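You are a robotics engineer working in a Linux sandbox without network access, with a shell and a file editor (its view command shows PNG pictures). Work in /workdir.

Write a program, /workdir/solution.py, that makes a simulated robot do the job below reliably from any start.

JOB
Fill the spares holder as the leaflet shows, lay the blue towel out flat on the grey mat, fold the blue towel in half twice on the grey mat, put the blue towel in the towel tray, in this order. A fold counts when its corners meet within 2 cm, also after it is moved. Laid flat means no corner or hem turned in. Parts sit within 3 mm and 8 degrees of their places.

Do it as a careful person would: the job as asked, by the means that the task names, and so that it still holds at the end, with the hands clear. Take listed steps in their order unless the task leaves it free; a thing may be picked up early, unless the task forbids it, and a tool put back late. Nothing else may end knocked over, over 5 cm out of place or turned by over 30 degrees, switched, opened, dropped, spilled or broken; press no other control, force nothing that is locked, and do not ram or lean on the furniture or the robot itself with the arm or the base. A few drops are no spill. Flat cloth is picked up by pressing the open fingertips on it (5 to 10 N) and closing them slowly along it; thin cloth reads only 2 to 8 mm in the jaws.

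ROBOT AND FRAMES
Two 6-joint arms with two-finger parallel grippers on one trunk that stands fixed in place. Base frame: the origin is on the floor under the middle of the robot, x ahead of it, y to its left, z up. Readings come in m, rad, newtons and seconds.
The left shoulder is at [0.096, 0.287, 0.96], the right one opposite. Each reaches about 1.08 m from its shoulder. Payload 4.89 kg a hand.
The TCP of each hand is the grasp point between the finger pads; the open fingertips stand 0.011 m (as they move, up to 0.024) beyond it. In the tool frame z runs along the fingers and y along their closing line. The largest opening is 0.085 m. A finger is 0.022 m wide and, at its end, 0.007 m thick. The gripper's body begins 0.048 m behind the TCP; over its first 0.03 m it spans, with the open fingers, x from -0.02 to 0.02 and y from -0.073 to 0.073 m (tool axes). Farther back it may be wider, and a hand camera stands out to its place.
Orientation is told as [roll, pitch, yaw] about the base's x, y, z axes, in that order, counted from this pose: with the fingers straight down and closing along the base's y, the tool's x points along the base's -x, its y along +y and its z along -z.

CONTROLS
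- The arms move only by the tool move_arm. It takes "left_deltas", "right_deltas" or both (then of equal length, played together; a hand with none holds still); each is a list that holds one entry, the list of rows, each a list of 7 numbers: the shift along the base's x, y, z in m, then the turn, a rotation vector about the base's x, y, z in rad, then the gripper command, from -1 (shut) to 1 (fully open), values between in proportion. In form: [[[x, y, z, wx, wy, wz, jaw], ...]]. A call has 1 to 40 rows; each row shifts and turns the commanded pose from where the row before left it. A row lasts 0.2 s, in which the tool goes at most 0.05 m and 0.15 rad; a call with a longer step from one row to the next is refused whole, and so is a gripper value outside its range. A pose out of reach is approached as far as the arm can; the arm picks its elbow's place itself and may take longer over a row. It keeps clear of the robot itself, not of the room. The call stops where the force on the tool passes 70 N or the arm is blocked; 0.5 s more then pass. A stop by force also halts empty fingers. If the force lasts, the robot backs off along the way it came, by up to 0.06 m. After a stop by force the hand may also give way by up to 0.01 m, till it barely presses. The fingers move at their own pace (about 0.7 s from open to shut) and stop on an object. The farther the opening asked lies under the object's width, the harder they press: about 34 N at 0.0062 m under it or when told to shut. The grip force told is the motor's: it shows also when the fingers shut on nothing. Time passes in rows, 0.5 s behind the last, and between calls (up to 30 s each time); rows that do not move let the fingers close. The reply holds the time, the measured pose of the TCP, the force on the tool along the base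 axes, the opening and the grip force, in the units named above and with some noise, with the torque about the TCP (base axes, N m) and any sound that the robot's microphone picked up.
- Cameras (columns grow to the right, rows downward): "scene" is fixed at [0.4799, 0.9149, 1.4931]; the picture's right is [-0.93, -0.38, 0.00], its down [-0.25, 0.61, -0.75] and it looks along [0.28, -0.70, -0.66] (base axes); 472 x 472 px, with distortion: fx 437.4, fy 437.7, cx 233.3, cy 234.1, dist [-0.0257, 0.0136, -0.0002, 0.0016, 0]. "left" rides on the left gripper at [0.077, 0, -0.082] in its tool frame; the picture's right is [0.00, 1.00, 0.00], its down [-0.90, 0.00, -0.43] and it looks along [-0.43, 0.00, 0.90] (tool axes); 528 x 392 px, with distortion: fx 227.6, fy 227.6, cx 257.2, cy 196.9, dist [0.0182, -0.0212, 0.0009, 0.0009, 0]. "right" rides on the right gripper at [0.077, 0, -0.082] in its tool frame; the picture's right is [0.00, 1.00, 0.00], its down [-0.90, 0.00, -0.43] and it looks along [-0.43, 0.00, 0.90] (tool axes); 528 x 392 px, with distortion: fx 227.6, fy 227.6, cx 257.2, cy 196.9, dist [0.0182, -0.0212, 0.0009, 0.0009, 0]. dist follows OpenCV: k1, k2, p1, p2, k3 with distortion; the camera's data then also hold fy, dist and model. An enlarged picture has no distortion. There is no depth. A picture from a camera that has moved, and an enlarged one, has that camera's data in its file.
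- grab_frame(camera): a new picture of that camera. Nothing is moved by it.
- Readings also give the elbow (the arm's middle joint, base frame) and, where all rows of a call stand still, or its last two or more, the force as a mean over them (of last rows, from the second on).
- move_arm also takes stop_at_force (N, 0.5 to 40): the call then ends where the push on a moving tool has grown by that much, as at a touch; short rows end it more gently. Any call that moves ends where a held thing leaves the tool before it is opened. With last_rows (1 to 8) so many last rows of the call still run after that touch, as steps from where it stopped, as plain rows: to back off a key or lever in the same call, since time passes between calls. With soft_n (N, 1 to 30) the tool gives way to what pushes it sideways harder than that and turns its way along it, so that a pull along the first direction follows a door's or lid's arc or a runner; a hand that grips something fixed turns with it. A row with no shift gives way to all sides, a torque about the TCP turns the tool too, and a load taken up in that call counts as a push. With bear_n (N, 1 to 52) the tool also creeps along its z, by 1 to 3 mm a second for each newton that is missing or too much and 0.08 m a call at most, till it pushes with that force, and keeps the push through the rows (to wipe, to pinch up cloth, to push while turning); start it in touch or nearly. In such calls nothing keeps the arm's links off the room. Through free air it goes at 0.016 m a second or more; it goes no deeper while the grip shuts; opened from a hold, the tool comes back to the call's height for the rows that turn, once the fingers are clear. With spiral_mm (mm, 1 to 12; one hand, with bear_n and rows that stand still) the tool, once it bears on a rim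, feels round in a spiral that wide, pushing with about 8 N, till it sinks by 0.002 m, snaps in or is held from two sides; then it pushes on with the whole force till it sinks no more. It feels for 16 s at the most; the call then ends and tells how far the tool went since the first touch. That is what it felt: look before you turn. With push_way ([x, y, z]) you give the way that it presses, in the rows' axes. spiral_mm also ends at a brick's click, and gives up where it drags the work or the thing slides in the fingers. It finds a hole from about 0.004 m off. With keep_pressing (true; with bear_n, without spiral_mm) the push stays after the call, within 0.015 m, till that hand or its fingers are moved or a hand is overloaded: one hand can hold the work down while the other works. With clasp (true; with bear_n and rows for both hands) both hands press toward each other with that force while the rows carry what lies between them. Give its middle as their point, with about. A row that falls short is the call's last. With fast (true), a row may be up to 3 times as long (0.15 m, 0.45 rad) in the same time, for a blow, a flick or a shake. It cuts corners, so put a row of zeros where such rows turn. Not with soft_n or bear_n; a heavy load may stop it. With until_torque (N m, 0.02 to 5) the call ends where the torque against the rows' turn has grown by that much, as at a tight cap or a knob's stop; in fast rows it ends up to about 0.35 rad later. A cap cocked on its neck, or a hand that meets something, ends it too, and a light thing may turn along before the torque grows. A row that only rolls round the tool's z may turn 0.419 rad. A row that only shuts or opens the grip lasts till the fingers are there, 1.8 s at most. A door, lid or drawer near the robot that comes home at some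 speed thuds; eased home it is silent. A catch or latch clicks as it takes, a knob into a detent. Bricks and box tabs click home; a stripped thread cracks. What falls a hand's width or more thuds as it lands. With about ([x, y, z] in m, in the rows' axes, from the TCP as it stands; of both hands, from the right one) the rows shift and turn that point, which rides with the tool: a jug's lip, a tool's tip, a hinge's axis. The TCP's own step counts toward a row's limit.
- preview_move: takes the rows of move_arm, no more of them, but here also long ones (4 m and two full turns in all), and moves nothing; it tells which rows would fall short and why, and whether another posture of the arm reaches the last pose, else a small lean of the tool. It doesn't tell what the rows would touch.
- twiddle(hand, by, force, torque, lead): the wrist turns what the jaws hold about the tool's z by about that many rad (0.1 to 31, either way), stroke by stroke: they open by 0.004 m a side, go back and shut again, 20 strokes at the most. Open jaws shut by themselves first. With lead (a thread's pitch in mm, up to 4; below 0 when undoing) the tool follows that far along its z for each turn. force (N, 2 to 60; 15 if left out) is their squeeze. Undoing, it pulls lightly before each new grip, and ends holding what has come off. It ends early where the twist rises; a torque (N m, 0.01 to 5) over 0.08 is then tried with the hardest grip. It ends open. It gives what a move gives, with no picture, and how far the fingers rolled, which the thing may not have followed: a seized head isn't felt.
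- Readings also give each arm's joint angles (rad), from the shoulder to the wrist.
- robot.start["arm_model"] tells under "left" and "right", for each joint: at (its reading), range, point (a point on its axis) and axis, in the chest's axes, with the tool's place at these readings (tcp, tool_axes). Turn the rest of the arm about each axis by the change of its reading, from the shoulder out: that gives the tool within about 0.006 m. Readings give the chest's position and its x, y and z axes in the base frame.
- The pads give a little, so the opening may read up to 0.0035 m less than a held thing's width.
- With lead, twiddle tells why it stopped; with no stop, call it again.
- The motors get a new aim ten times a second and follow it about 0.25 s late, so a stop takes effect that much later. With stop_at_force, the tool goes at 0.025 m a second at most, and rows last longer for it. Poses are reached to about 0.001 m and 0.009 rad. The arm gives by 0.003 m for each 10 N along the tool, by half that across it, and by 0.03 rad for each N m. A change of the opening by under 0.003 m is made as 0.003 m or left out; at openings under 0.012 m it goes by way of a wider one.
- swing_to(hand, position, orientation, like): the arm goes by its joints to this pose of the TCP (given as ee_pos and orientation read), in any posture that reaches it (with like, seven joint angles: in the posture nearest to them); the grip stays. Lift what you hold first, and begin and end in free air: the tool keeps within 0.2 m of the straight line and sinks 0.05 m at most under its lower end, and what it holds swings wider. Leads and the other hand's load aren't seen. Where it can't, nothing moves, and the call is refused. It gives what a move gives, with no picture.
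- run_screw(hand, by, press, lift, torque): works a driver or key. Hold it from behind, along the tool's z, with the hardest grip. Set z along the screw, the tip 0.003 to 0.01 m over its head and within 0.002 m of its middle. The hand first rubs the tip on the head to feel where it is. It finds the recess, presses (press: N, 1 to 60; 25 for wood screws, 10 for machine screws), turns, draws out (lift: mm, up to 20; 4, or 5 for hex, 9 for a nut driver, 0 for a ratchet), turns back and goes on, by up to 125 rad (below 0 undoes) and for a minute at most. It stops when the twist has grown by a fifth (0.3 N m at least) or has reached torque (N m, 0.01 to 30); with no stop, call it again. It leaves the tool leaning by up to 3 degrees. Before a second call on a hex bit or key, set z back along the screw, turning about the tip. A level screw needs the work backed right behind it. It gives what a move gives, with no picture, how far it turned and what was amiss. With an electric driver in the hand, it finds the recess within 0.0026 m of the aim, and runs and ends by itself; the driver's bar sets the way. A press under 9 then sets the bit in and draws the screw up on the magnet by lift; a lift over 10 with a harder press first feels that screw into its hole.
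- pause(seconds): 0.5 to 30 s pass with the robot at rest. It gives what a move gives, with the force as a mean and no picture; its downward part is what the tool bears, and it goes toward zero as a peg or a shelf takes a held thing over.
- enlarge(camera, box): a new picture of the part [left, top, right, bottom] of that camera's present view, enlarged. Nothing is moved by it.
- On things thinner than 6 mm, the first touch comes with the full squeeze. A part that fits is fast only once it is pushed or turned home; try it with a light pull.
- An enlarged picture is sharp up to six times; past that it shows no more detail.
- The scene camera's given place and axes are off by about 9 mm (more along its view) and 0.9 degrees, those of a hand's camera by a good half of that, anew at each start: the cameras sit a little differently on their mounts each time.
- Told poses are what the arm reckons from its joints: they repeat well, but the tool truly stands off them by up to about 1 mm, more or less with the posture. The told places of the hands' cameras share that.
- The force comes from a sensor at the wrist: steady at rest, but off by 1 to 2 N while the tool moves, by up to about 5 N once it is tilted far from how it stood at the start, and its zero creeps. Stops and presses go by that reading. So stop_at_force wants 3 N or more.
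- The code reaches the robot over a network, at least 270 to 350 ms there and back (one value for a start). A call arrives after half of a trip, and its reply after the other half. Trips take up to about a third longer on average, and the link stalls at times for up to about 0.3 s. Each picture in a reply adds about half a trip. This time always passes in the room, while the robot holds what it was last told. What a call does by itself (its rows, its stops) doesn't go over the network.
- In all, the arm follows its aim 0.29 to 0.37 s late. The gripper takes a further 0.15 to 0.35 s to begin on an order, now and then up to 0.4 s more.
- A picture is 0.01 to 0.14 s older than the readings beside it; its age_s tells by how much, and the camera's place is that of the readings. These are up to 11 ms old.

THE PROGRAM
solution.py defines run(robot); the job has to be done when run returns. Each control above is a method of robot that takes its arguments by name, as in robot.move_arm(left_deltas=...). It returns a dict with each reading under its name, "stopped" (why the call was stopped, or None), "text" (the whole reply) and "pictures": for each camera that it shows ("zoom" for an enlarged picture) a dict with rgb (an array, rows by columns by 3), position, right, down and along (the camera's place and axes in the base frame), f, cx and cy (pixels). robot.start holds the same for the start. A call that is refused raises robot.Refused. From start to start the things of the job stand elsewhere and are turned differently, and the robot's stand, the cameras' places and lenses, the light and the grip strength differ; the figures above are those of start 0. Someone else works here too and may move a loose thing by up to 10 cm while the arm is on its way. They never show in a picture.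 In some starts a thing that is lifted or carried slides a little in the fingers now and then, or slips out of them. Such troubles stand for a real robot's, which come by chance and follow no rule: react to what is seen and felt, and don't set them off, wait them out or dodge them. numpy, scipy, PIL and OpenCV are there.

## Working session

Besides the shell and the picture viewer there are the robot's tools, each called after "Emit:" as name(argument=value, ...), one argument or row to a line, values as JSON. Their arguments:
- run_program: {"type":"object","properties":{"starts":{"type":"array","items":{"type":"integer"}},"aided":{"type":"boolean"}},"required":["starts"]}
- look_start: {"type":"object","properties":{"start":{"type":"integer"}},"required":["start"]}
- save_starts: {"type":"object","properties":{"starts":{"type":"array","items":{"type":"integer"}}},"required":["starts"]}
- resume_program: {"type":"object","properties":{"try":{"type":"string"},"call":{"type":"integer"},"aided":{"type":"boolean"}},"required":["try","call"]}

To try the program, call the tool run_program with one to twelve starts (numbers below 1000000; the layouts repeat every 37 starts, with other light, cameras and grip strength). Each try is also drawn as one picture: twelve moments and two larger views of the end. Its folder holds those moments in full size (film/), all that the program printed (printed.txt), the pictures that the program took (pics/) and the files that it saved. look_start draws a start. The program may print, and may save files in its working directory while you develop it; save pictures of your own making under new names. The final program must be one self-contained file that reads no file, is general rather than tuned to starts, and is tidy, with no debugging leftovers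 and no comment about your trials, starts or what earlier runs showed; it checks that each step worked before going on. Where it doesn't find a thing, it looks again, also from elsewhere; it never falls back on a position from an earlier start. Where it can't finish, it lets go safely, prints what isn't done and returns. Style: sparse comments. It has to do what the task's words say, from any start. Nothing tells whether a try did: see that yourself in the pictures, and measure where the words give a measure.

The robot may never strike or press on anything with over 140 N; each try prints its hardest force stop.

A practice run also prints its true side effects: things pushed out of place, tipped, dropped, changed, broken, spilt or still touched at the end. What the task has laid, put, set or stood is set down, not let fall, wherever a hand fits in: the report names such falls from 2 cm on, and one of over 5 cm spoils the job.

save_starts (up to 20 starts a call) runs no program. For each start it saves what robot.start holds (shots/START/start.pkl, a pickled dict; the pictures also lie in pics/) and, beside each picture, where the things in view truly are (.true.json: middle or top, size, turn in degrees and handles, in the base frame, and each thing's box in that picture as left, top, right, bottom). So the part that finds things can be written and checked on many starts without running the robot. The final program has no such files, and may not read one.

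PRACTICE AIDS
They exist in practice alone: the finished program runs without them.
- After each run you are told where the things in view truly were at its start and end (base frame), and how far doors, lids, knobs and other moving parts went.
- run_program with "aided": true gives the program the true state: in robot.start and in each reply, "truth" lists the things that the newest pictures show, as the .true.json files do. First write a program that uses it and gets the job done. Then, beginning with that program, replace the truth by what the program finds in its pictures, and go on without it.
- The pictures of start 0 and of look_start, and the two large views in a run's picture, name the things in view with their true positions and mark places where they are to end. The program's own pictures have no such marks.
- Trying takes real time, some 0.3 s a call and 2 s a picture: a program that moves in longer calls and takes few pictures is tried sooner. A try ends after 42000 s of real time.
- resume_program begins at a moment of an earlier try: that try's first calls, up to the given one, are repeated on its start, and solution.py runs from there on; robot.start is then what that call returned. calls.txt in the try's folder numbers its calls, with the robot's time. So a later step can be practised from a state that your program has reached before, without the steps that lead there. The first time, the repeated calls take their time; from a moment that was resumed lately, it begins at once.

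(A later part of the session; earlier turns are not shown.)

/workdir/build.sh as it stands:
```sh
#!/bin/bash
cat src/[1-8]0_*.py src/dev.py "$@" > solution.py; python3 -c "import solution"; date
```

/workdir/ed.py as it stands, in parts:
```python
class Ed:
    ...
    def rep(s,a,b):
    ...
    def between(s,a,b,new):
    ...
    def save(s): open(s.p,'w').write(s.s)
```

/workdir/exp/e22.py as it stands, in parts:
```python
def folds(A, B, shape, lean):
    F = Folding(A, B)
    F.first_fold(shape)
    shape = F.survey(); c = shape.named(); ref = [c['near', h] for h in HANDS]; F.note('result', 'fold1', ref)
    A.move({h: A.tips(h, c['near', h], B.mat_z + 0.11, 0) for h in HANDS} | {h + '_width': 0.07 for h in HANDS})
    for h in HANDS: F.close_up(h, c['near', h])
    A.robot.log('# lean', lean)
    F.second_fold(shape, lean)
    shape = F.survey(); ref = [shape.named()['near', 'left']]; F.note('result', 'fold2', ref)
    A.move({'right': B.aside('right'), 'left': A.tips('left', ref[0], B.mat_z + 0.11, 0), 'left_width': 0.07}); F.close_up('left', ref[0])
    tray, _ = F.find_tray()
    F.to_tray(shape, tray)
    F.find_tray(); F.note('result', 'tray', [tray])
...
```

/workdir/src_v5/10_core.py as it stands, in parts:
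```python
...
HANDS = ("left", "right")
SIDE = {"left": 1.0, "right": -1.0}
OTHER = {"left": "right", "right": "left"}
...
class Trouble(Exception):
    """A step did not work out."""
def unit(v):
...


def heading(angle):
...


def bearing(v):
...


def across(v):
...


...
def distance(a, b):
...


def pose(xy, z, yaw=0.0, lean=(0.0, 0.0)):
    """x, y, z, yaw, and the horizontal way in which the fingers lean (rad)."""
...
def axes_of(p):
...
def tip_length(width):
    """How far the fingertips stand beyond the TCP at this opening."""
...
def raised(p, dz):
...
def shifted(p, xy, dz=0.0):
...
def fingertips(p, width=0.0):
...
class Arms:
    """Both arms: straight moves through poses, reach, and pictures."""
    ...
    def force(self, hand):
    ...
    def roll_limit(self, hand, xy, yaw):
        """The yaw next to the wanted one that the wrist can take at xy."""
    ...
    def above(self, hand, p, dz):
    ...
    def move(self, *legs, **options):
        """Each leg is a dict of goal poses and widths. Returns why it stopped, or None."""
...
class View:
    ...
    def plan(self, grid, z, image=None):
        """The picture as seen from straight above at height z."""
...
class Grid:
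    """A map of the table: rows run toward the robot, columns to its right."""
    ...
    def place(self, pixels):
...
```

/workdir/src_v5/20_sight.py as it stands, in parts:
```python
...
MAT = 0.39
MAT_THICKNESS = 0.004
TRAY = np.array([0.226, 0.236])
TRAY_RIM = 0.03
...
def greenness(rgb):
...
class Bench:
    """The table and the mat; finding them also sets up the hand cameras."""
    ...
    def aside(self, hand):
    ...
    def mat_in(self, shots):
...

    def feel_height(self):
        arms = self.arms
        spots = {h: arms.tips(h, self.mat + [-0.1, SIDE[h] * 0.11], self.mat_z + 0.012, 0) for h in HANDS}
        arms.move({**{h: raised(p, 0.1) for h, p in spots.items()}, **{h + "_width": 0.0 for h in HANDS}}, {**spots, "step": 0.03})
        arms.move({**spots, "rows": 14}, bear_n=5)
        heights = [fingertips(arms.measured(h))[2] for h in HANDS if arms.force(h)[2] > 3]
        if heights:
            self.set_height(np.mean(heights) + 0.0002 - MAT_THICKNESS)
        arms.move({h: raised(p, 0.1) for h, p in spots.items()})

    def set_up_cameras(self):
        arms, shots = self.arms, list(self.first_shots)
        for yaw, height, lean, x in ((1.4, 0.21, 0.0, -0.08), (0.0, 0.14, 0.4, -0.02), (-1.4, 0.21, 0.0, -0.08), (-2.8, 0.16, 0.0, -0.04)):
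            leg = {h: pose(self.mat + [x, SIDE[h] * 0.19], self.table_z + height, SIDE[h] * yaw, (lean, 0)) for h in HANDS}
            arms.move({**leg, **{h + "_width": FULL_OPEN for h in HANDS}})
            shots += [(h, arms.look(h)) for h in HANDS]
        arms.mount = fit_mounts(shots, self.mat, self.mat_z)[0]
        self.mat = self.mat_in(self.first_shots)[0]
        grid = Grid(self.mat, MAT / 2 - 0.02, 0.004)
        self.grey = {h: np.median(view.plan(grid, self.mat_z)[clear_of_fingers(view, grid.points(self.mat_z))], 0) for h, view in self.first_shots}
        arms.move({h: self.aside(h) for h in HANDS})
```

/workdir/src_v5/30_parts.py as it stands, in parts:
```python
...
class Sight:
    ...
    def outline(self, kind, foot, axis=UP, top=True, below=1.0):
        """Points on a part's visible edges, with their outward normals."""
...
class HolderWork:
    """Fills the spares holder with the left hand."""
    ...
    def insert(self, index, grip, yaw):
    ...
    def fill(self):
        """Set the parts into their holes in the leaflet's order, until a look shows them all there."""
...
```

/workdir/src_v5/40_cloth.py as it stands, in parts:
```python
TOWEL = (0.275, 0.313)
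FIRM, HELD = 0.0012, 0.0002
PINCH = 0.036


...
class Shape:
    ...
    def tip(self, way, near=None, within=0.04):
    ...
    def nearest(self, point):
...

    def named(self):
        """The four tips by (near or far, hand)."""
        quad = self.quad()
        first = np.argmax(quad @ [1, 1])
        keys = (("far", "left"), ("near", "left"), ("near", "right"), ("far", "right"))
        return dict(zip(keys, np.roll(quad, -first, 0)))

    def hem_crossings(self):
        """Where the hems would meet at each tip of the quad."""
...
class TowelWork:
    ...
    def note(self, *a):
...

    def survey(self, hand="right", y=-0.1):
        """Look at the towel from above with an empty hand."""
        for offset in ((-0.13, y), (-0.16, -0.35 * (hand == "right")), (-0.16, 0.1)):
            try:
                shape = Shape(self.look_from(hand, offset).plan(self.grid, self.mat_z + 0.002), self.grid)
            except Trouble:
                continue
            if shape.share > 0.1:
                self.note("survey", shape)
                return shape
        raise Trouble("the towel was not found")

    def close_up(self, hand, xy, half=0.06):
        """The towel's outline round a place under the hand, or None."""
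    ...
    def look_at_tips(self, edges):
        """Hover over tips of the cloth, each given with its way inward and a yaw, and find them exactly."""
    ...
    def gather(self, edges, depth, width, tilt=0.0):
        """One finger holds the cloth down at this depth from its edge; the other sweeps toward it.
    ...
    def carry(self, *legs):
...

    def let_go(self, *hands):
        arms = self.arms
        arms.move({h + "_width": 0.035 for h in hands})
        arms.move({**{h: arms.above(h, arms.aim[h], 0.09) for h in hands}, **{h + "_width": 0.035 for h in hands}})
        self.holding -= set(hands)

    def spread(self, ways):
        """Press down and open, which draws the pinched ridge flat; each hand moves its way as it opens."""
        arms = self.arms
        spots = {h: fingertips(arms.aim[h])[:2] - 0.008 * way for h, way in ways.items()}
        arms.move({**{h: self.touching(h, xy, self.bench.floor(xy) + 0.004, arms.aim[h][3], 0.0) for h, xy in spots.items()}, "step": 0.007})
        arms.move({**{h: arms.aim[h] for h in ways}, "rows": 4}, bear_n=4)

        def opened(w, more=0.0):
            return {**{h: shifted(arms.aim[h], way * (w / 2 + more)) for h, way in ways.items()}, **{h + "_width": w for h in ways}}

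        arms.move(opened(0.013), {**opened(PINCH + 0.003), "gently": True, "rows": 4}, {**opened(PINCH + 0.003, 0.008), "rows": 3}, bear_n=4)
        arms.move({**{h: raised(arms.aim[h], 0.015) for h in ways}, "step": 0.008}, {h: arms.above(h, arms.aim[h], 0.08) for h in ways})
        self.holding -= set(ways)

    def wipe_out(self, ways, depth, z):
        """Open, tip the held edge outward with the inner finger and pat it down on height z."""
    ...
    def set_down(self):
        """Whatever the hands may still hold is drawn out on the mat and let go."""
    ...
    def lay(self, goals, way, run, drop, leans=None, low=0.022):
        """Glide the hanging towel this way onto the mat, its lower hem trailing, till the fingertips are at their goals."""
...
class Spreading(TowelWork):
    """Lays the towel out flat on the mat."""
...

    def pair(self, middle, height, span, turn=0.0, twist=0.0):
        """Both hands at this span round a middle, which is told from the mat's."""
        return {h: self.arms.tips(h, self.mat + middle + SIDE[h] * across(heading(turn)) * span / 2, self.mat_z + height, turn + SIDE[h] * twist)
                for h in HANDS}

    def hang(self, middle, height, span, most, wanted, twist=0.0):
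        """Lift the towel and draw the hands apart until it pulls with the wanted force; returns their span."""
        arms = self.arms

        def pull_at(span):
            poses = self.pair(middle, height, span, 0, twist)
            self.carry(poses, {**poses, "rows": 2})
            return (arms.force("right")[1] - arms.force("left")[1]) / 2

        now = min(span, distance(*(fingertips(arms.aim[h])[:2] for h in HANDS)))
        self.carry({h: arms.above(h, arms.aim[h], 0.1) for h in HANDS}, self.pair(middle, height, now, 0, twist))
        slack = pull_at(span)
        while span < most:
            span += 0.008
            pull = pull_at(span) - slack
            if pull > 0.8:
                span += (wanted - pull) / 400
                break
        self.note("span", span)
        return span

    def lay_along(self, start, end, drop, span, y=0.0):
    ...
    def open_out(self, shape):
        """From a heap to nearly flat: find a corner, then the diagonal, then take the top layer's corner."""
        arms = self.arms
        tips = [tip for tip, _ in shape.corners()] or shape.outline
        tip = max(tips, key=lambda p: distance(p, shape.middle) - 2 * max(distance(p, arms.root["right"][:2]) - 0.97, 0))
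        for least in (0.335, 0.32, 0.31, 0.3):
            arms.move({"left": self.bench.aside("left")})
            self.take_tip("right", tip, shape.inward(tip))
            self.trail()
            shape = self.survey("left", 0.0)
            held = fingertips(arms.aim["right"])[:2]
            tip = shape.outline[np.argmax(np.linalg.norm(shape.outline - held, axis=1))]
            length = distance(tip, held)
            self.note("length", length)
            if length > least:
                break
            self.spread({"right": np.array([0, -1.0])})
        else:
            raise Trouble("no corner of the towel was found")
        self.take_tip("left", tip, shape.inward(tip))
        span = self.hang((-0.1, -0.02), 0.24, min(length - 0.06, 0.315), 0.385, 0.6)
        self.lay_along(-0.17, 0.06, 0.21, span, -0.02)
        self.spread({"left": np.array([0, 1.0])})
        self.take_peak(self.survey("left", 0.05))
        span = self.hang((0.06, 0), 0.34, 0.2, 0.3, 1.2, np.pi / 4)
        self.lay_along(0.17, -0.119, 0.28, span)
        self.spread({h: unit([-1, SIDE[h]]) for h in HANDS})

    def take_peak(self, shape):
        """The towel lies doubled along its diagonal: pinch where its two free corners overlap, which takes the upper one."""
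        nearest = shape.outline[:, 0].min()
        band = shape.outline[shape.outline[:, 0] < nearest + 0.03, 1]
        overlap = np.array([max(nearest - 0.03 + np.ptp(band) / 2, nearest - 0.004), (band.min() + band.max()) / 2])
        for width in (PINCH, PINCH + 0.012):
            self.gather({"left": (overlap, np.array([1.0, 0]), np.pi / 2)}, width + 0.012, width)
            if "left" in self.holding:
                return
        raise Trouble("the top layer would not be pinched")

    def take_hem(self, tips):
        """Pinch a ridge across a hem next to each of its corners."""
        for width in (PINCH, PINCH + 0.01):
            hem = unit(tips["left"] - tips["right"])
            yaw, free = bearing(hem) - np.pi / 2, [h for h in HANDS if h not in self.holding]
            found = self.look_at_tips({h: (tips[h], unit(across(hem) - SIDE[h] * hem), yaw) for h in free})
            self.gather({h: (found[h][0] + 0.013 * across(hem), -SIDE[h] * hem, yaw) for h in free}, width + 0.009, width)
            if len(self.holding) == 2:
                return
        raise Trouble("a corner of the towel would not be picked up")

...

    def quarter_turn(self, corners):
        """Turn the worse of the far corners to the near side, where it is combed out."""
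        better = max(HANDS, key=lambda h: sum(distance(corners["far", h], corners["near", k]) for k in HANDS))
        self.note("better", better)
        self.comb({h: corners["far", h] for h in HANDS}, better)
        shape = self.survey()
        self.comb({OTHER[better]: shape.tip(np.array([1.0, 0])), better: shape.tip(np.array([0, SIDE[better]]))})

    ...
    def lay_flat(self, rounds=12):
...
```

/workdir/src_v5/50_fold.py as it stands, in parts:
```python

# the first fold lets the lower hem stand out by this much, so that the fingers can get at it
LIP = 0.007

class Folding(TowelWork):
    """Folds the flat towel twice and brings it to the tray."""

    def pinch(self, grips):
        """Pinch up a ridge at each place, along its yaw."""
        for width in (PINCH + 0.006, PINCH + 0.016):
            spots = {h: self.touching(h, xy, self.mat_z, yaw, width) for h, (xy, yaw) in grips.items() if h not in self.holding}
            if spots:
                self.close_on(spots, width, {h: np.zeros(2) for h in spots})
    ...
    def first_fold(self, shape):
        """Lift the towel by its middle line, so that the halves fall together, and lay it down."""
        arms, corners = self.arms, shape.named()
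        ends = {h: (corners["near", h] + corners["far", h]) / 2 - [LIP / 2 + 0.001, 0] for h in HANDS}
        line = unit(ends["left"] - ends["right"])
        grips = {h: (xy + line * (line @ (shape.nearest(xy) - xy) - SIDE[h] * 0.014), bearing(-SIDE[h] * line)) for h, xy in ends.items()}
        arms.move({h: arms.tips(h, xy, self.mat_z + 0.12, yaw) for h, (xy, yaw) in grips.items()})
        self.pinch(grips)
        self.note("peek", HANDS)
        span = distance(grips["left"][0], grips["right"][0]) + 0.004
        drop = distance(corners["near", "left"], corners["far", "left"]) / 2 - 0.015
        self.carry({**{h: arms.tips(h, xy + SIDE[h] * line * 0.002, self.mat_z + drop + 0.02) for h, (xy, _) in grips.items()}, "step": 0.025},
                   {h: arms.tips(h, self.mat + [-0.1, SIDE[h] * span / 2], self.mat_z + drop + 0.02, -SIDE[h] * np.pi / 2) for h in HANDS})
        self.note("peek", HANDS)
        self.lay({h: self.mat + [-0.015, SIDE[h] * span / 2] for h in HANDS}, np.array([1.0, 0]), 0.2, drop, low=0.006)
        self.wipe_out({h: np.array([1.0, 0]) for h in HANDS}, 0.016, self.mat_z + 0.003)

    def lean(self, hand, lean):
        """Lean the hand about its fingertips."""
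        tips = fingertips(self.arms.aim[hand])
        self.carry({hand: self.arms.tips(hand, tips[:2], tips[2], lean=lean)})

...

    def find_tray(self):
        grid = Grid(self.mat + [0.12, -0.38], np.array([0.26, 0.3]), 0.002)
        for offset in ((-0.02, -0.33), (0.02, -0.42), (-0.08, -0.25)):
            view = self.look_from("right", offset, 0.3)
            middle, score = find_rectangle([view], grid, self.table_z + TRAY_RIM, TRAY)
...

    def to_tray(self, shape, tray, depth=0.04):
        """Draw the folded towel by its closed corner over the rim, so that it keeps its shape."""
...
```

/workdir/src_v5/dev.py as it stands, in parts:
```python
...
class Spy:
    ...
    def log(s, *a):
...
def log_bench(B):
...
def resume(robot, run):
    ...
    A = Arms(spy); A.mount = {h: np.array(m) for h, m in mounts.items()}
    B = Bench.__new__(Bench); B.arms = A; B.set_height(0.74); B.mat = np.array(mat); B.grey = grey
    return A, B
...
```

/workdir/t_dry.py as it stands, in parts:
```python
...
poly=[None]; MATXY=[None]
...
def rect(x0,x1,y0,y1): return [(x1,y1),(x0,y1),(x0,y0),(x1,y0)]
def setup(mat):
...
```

View /workdir/view/a.png

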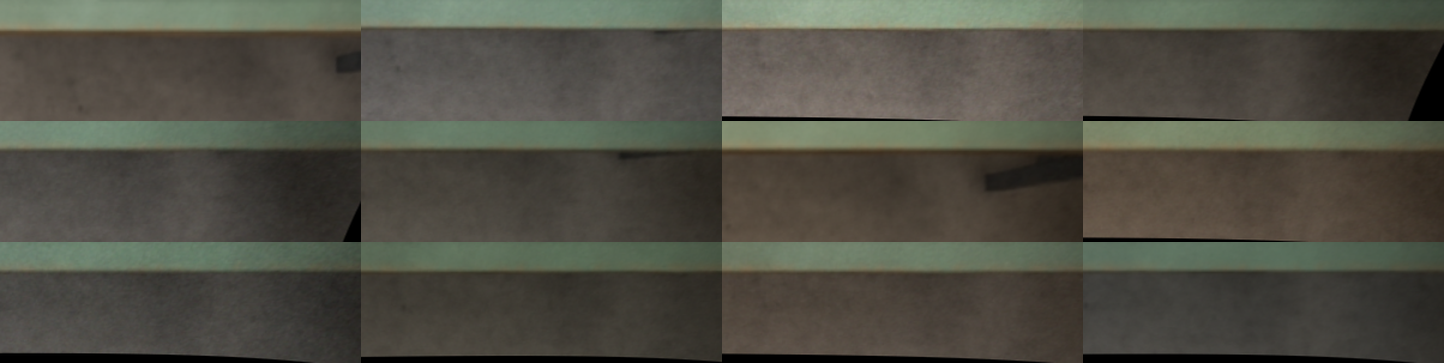

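```bash
cd /workdir
cat > /tmp/p.py <<'E'
import sys; sys.path.insert(0,'/workdir')
from ed import Ed
e=Ed('src/20_sight.py')
e.rep('''        self.mat = self.mat_in(self.first_shots)[0]
''','''        self.mat = self.mat_in(self.first_shots)[0]
        self.edge = self.near_edge()
''')
e.rep('''    def feel_height(self):''','''    def near_edge(self):
        """The x at which the table ends on the robot's side."""
        grid = Grid(self.mat - [MAT / 2 + 0.06, 0], np.array([0.055, 0.15]), 0.001)
        green = np.mean([np.median(greenness(view.plan(grid, self.table_z)), axis=1) for _, view in self.first_shots], axis=0)
        row = np.argmax(green)
        row += np.argmax(green[row:] < green.max() / 2)
        return grid.place((0, row))[0] - EDGING

    def feel_height(self):''')
e.rep('TRAY = np','EDGING = 0.004\nTRAY = np').save()

e=Ed('src/40_cloth.py')
e.rep('''    def named(self):
        """The four tips by (near or far, hand)."""
        quad = self.quad()
''','''    def named(self, quad=None):
        """The four tips by (near or far, hand)."""
        quad = self.quad() if quad is None else quad
''')
e.rep('''    def survey(self, hand="right", y=-0.1):''','''    def survey(self, hand="right", y=-0.1, x=-0.14):''')
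e.rep('((-0.13, y), (-0.16','((x, y), (-0.16')
e.between('        arms.move({**{h: arms.aim[h] for h in ways}, "rows": 4}, bear_n=4)','        arms.move({**{h: raised(arms.aim[h], 0.015) for h in ways}','''        arms.move({**{h: arms.aim[h] for h in ways}, "rows": 6}, bear_n=6)

        def opened(w, more=0.0):
            sink = tip_length(w) - tip_length(0)
            return {**{h: shifted(arms.aim[h], way * (w / 2 + more), sink) for h, way in ways.items()}, **{h + "_width": w for h in ways}}

        arms.move(opened(0.013), {**opened(width + 0.005), "gently": True, "rows": 5}, {**opened(width + 0.005, 0.008), "rows": 3}, bear_n=6)
''')
e.rep('def spread(self, ways):','def spread(self, ways, width=PINCH):')
e.between('    def pair(self','    def hang(','''    def pair(self, middle, height, span, turn=0.0, twist=0.0, leaning=None):
        """Both hands at this span round a middle, which is told from the mat's; one may lean out of the other's way."""
        line = across(heading(turn))
        return {h: self.arms.tips(h, self.mat + middle + SIDE[h] * line * span / 2, self.mat_z + height, turn + SIDE[h] * twist,
                                  -SIDE[h] * line * 0.4 * (h == leaning)) for h in HANDS}

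''')
e.rep('''            span += 0.008
            pull = pull_at(span) - slack
            if pull > 0.8:
                span += (wanted - pull) / 400
''','''            span += step
            pull = pull_at(span) - slack
            if pull > 0.8:
                span += (wanted - pull) / 500
''')
e.rep('most, wanted, twist=0.0):','most, wanted, twist=0.0, step=0.008):')
e.rep('self.note("span", span)','self.note("span", span, pull)')
e.rep('self.lay_along(0.17, -0.119, 0.28, span)','self.lay_along(0.14, -0.15, 0.28, span)')
e.between('        for width in (PINCH, PINCH + 0.012):\n            self.gather({"left": (overlap','    def take_hem','''        for width, least in ((PINCH + 0.006, 0.002), (PINCH + 0.016, FIRM)):
            self.holding.discard("left")
            self.gather({"left": (overlap, np.array([1.0, 0]), np.pi / 2)}, width + 0.016, width, 0.04)
            if self.arms.width("left") >= least:
                return
        raise Trouble("the top layer would not be pinched")

''')
e.between('    def take_hem','    def quarter_turn','''    def take_hem(self, tips, height, pinch=PINCH):
        """Pinch a ridge across a hem next to each of its corners and hang the towel by them.

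        Returns the hands' span and how far they are from the corners.
        """
        hem, seen = unit(tips["left"] - tips["right"]), distance(*tips.values())
        yaw, tab = bearing(hem) - np.pi / 2, np.clip((seen - 0.22) / 2, 0.008, 0.015)
        for width in (pinch, pinch + 0.01):
            free = [h for h in HANDS if h not in self.holding]
            found = self.look_at_tips({h: (tips[h], unit(across(hem) - SIDE[h] * hem), yaw) for h in free})
            self.gather({h: (found[h][0] + HEM_DEPTH * across(hem), -SIDE[h] * hem, yaw) for h in free}, width + tab, width)
            if len(self.holding) == 2:
                inset = pinch + tab
                middle = (-0.1, -0.2 * self.mat[1])
                return self.hang(middle, height, min(seen, 0.305) - 0.006 - 2 * inset, 0.335 - 2 * inset, 1.5, step=0.005), inset
        raise Trouble("a corner of the towel would not be picked up")

    def draw_over_edge(self, end, depth, span, turn=0.0, leaning=None):
        """Lower the hanging towel in front of the table and draw it over the edge, till the hands' middle is at the end."""
        way = heading(turn)
        run = min((self.mat[0] + end[0] - self.bench.edge + 0.055) / way[0], 0.44)
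        path = ((1, 1.05, 0.04), (1, 0.58, 0.04), (0.8, 0.35, 0.02), (0.43, 0.13, 0.02), (0.17, 0.03, 0.02), (0, 0, 0.02))
        self.carry(*({**self.pair(end - way * run * back, 0.02 + depth * height, span, turn, 0, leaning), "step": step} for back, height, step in path))

    def comb(self, tips, ahead=None):
        """Hang the towel by a hem and draw it over the table's edge, which combs the other hem out.

        With a hand ahead, the towel is laid aslant, that hand's corner farthest.
        """
        span, inset = self.take_hem(tips, 0.35)
        depth = TOWEL[int(span + 2 * inset < 0.298)]
        if ahead:
            turn = -SIDE[ahead] * np.pi / 4
            outward = SIDE[ahead] * across(heading(turn))
            end = [0.07, -SIDE[ahead] * 0.03] - outward * (span / 2 + inset) - HEM_DEPTH * heading(turn)
            self.draw_over_edge(end, depth, span, turn, OTHER[ahead])
            self.let_go(OTHER[ahead], away=-0.05 * outward)
            self.spread({ahead: outward})
        else:
            self.draw_over_edge(np.array([depth - MAT / 2 + 0.02 - HEM_DEPTH, np.clip(-0.3 * self.mat[1] - 0.005, -0.02, 0.01)]), depth, span)
            self.spread({h: np.array([0, SIDE[h]]) for h in HANDS})

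''')
e.between('    def let_go','    def spread','''    def let_go(self, *hands, away=(0, 0)):
        arms = self.arms
        arms.move({h + "_width": 0.035 for h in hands})
        arms.move({h: shifted(arms.aim[h], np.multiply(away, 0.3), 0.03) for h in hands}, {h: arms.above(h, shifted(arms.aim[h], away), 0.09) for h in hands})
        self.holding -= set(hands)

''')
e.rep('PINCH = 0.036\n','PINCH, HEM_DEPTH = 0.036, 0.013\n')
e.save()

e=Ed('src/50_fold.py')
e.between('# the first fold lets','class Folding','OVERHANG = 0.021\n\n\n')
e.rep('class Folding(TowelWork)','class Folding(Spreading)')
e.rep('''        arms, corners = self.arms, shape.named()
        ends = {h: (corners["near", h] + corners["far", h]) / 2 - [LIP / 2 + 0.001, 0] for h in HANDS}''','''        arms, corners = self.arms, shape.named(shape.hem_crossings())
        ends = {h: (corners["near", h] + corners["far", h]) / 2 for h in HANDS}''')
e.between('    def lean(self','    def find_tray','''    def overhang(self, shape):
        """Shift the doubled towel so that its hems stand out over the table's edge."""
        corners = shape.named()
        depth = TOWEL[int(distance(corners["near", "left"], corners["near", "right"]) < 0.295)] / 2
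        span, _ = self.take_hem({h: corners["far", h] for h in HANDS}, depth + 0.04, PINCH + 0.006)
        self.draw_over_edge(np.array([self.bench.edge - self.mat[0] - OVERHANG + depth - HEM_DEPTH, 0]), depth, span)
        self.spread({h: np.array([0, SIDE[h]]) for h in HANDS}, PINCH + 0.006)

    def flat_hand(self, hand, x, y, width=0.0):
        """The hand lying level with its fingertips at x and y, one finger above the table's top and one below."""
        p = pose((x, y), self.table_z + 0.002, -SIDE[hand] * np.pi / 2, (1.5, 0))
        p[:3] -= axes_of(p)[:, 2] * tip_length(width)
        return p

    def clamp(self, hand, y):
        """Take both overhanging hems by their faces."""
        arms = self.arms
        ready = self.flat_hand(hand, self.bench.edge - 0.06, y)
        self.carry({hand: shifted(ready, (-0.02, 0), 0.12), hand + "_width": 0.05}, {hand: ready},
                   {hand: self.flat_hand(hand, self.bench.edge - 0.008, y), "step": 0.02})
        self.note("peek", [hand])
        arms.move({hand: self.flat_hand(hand, self.bench.edge + 0.012, y), "step": 0.003}, stop_at_force=4)
        touch = fingertips(arms.aim[hand], 0.05)[0]
        self.note("edge", (touch - self.bench.edge) * 1000, (self.bench.edge - self.mat[0]) * 1000, arms.force(hand))
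        self.carry({hand: self.flat_hand(hand, touch - 0.004, y), "rows": 2}, {hand + "_width": 0.013, "gently": True, "rows": 4}, {hand + "_width": 0.0})
        self.note("grip", hand, arms.width(hand), arms.force(hand))
        if arms.width(hand) < HELD:
            raise Trouble("the towel's hems would not be picked up")
        self.holding.add(hand)

    def second_fold(self, shape):
        """As the first; one hand clamps the hems near their middle, the other pinches the crease."""
        arms, corners = self.arms, shape.named()
        near = "left" if self.mat[1] > 0 else "right"
        far = OTHER[near]
        line = -across(unit(corners["near", "left"] - corners["near", "right"]))
        middles = {end: (corners[end, "left"] + corners[end, "right"]) / 2 for end in ("near", "far")}
        middles = {end: xy + line * (line @ (shape.nearest(xy) - xy)) for end, xy in middles.items()}
        self.note("overhang", (self.bench.edge - middles["near"][0]) * 1000, (middles["far"] - middles["near"]) * 1000)
        crease = middles["far"] - 0.012 * line
        arms.move({far: self.bench.aside(far)})
        # the clamped strip ends up in the upper half, so the new crease lies beside it
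        self.clamp(near, middles["near"][1] + 0.019)
        self.note("peek", [near])
        yaw = arms.roll_limit(far, crease, bearing(line) - SIDE[far] * np.pi)
        self.carry({far: arms.tips(far, crease + [0, SIDE[far] * 0.12], self.mat_z + 0.16, yaw)}, {far: arms.tips(far, crease, self.mat_z + 0.08, yaw)})
        self.pinch({far: (crease, yaw)})
        self.note("peek", HANDS)
        drop = distance(corners["near", "left"], corners["near", "right"]) / 2 - 0.015
        tips = {h: fingertips(arms.aim[h])[:2] for h in HANDS}
        span = tips[far][0] - tips[near][0] + 0.002
        goals = {near: self.mat + [-0.13, -0.07], far: self.mat + [span - 0.13, -0.07]}
        yaws = {near: -SIDE[near] * np.pi / 2, far: arms.roll_limit(far, goals[far], -SIDE[far] * np.pi)}
        leans = {near: (0.75, 0.0), far: (0.0, 0.0)}
        self.carry({**{h: raised(arms.aim[h], drop + (0.02 if h == near else 0.0)) for h in HANDS}, "step": 0.025},
                   {h: arms.tips(h, goals[h] + [0, 0.12], self.mat_z + drop + 0.02, yaws[h], leans[h]) for h in HANDS})
        self.note("peek", HANDS)
        self.lay(goals, np.array([0, -1.0]), 0.2, drop, leans, 0.008)
        self.note("peek", HANDS)
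        self.wipe_out({far: np.array([0, -1.0])}, 0.016, self.mat_z + 0.006)
        arms.move({far: shifted(arms.aim[far], (0, SIDE[far] * 0.12), 0.08)}, {far: self.bench.aside(far)})
        opened = raised(arms.aim[near], 0.004)
        arms.move({near: opened, near + "_width": 0.014, "rows": 5}, {near: shifted(opened, (-0.035, 0), 0.004), "step": 0.01},
                  {near: shifted(opened, (-0.05, 0), 0.1)}, {near: self.bench.aside(near)})
        self.holding.clear()

''')
e.save()

e=Ed('src/dev.py')
e.rep("B.mat = np.array(mat); B.grey = grey","B.mat = np.array(mat); B.grey = grey; B.edge = mat[0] - 0.225")
e.between('def folds(',None,'')if 'def folds(' in e.s else None
e.save()
E
python3 /tmp/p.py
cat > exp/e23.py <<'E'
def box(F, shape):
    F.arms.robot.log('# box', np.round(sorted(cv2.minAreaRect(shape.outline.astype(np.float32) * 1000)[1])), round(shape.share, 3))
def folds(A, B, shape):
    F = Folding(A, B)
    F.first_fold(shape)
    shape = F.survey(); c = shape.named(); ref = [c['near', h] for h in HANDS]; F.note('result', 'fold1', ref); box(F, shape)
    F.overhang(shape)
    shape = F.survey(x=-0.22); c = shape.named(); ref = [c['near', h] for h in HANDS]; F.note('result', 'overhang', ref); box(F, shape)
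    F.second_fold(shape)
    shape = F.survey(); ref = [shape.named()['near', 'left']]; F.note('result', 'fold2', ref); box(F, shape)
    A.move({'right': B.aside('right'), 'left': A.tips('left', ref[0], B.mat_z + 0.11, 0), 'left_width': 0.07}); F.close_up('left', ref[0])
    tray, _ = F.find_tray()
    F.to_tray(shape, tray)
    F.find_tray(); F.note('result', 'tray', [tray])
def run(robot):
    robot = Spy(robot); A = Arms(robot); B = Bench(A); log_bench(B)
    try:
        HolderWork(A, B).fill()
        S = Spreading(A, B)
        try: shape = S.lay_flat(5)
        except Trouble:
            shape = S.survey()
            if shape.share < 0.93: raise
        folds(A, B, shape)
    except Trouble as e: print(e); robot.log('# trouble end', e)
E
./build.sh exp/e23.py
cat > t_dry5.py <<'E'
from t_dry import *
for mat in ((0.871,-0.1),(0.871,0.1),(0.821,0.0),(0.821,-0.1),(0.821,0.1)):
    A,B=setup(mat); S=Spreading(A,B); F=Folding(A,B); print(mat)
    A.robot.thing=lambda n:{'own_corners':[[0,0,0]]*4,'lies_open':1,'top_z':0,'top':[0,0,0]}
    def att(name,fn):
        try: fn()
        except Trouble as e: print(name,L,W,'TROUBLE',e)
    L=W=0
    poly[0]=[(0.06,0.0),(-0.15,0.0),(-0.2,-0.42),(-0.02,-0.2)]; att('open_out',lambda:S.open_out(S.survey())); S.set_down()
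    for L,W in (TOWEL,TOWEL[::-1],(0.3,0.225)):
        poly[0]=rect(-.175,L-.175,-W/2-.01,W/2-.01); c=S.survey().named()
        att('square',lambda:S.comb({h:c['far',h] for h in HANDS})); S.set_down()
        for top in HANDS:
            poly[0]=rect(-.175,L-.175,-W/2-.01,W/2-.01); c=S.survey().named()
            att('diamond '+top,lambda:S.comb({h:c['far',h] for h in HANDS},top)); S.set_down()
            s=-SIDE[top]; t=np.array([.07,s*.03]); a=np.array([-.707,s*.707])*W; b=np.array([-.707,-s*.707])*L
            poly[0]=[t,t+a,t+a+b,t+b][::int(s)]; sh=S.survey()
            att('comb',lambda:S.comb({OTHER[top]: sh.tip(np.array([1.0, 0])), top: sh.tip(np.array([0, SIDE[top]]))})); S.set_down()
        if W<.25: continue
        poly[0]=rect(-.175,L-.175,-W/2-.01,W/2-.01)
        att('fold1',lambda:F.first_fold(F.survey()))
        poly[0]=rect(-L/2-.0,-.0,-W/2,W/2); att('overhang',lambda:F.overhang(F.survey())); F.set_down()
        poly[0]=rect(-.246,L/2-.246,-W/2,W/2); att('fold2',lambda:F.second_fold(F.survey(x=-.22))); F.set_down()
        poly[0]=rect(-.147,L/2-.147,-.09,W/2-.09); att('tray',lambda:F.to_tray(F.survey(),F.find_tray()[0]))
E
mkdir -p /tmp/m; python3 t_dry5.py
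```

```text
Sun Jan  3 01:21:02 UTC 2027
(0.871, -0.1)
open_out 0 0 TROUBLE the left hand can't reach [ 0.83 -0.34]
(0.871, 0.1)
open_out 0 0 TROUBLE the hands would get in each other's way
(0.821, 0.0)
open_out 0 0 TROUBLE the hands would get in each other's way
(0.821, -0.1)
open_out 0 0 TROUBLE the left hand can't reach the towel
(0.821, 0.1)
open_out 0 0 TROUBLE the hands would get in each other's way
```

```bash
cd /workdir && cat > /tmp/p.py <<'E'
import sys; sys.path.insert(0,'/workdir')
from ed import Ed
e=Ed('src/50_fold.py')
e.between('''                   {hand: self.flat_hand(hand, self.bench.edge - 0.008, y), "step": 0.02})''','''        self.note("grip", hand''','''                   {hand: self.flat_hand(hand, self.bench.edge - 0.008, y), "step": 0.02}, {hand + "_width": 0.024, "rows": 3})
        self.note("peek", [hand])
        felt = arms.move({hand: self.flat_hand(hand, self.bench.edge + 0.008, y), "step": 0.002}, stop_at_force=4)
        touch = fingertips(arms.aim[hand], 0.024)[0] if felt else self.bench.edge
        self.note("edge", felt, (touch - self.bench.edge) * 1000, (self.bench.edge - self.mat[0]) * 1000, arms.force(hand))
        self.carry({hand: self.flat_hand(hand, touch - 0.0025, y), "rows": 2}, {hand + "_width": 0.013, "rows": 2}, {hand + "_width": 0.0})
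''').save()
E
python3 /tmp/p.py; ./build.sh exp/e23.py; python3 t_dry5.py | grep -v open_out; cat t_dry4.py | head -20; python3 t_dry4.py 2>&1 | head
```

```text
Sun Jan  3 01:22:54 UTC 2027
(0.871, -0.1)
(0.871, 0.1)
(0.821, 0.0)
(0.821, -0.1)
(0.821, 0.1)
from t_dry import *
for mat in ((0.871,-0.1),(0.871,0.1),(0.821,0.0)):
    A,B=setup(mat); S=Spreading(A,B); F=Folding(A,B); print(mat)
    A.robot.thing=lambda n:{'own_corners':[[0,0,0]]*4,'lies_open':1,'top_z':0,'top':[0,0,0]}
    def note(kind,*a):
        if kind=='span': poly[0]=[(0.07,0.19),(-0.16,-0.01),(0.07,-0.2)]
    S.note=note
    poly[0]=[(0.06,0.0),(-0.15,0.0),(-0.2,-0.42),(-0.02,-0.2)]; attempt('open_out',lambda:S.open_out(S.survey())); S.set_down()
    c0=A.clearance; low=[9]
    def cl(p,w):
        v=c0(p,w); low[0]=min(low[0],v); return v
    A.clearance=cl
    for L,W in (TOWEL,TOWEL[::-1]):
        low[0]=9; poly[0]=rect(-L/2-.015,-.015,-W/2,W/2); attempt('fold2',lambda:F.second_fold(F.survey())); print(low)
(0.871, -0.1)
open_out ok
fold2 ok
[0.022061933658524477]
fold2 ok
[0.022061757825098297]
(0.871, 0.1)
open_out ok
fold2 TROUBLE the right hand can't reach [0.94 0.23]
[0.037030497362554794]
```

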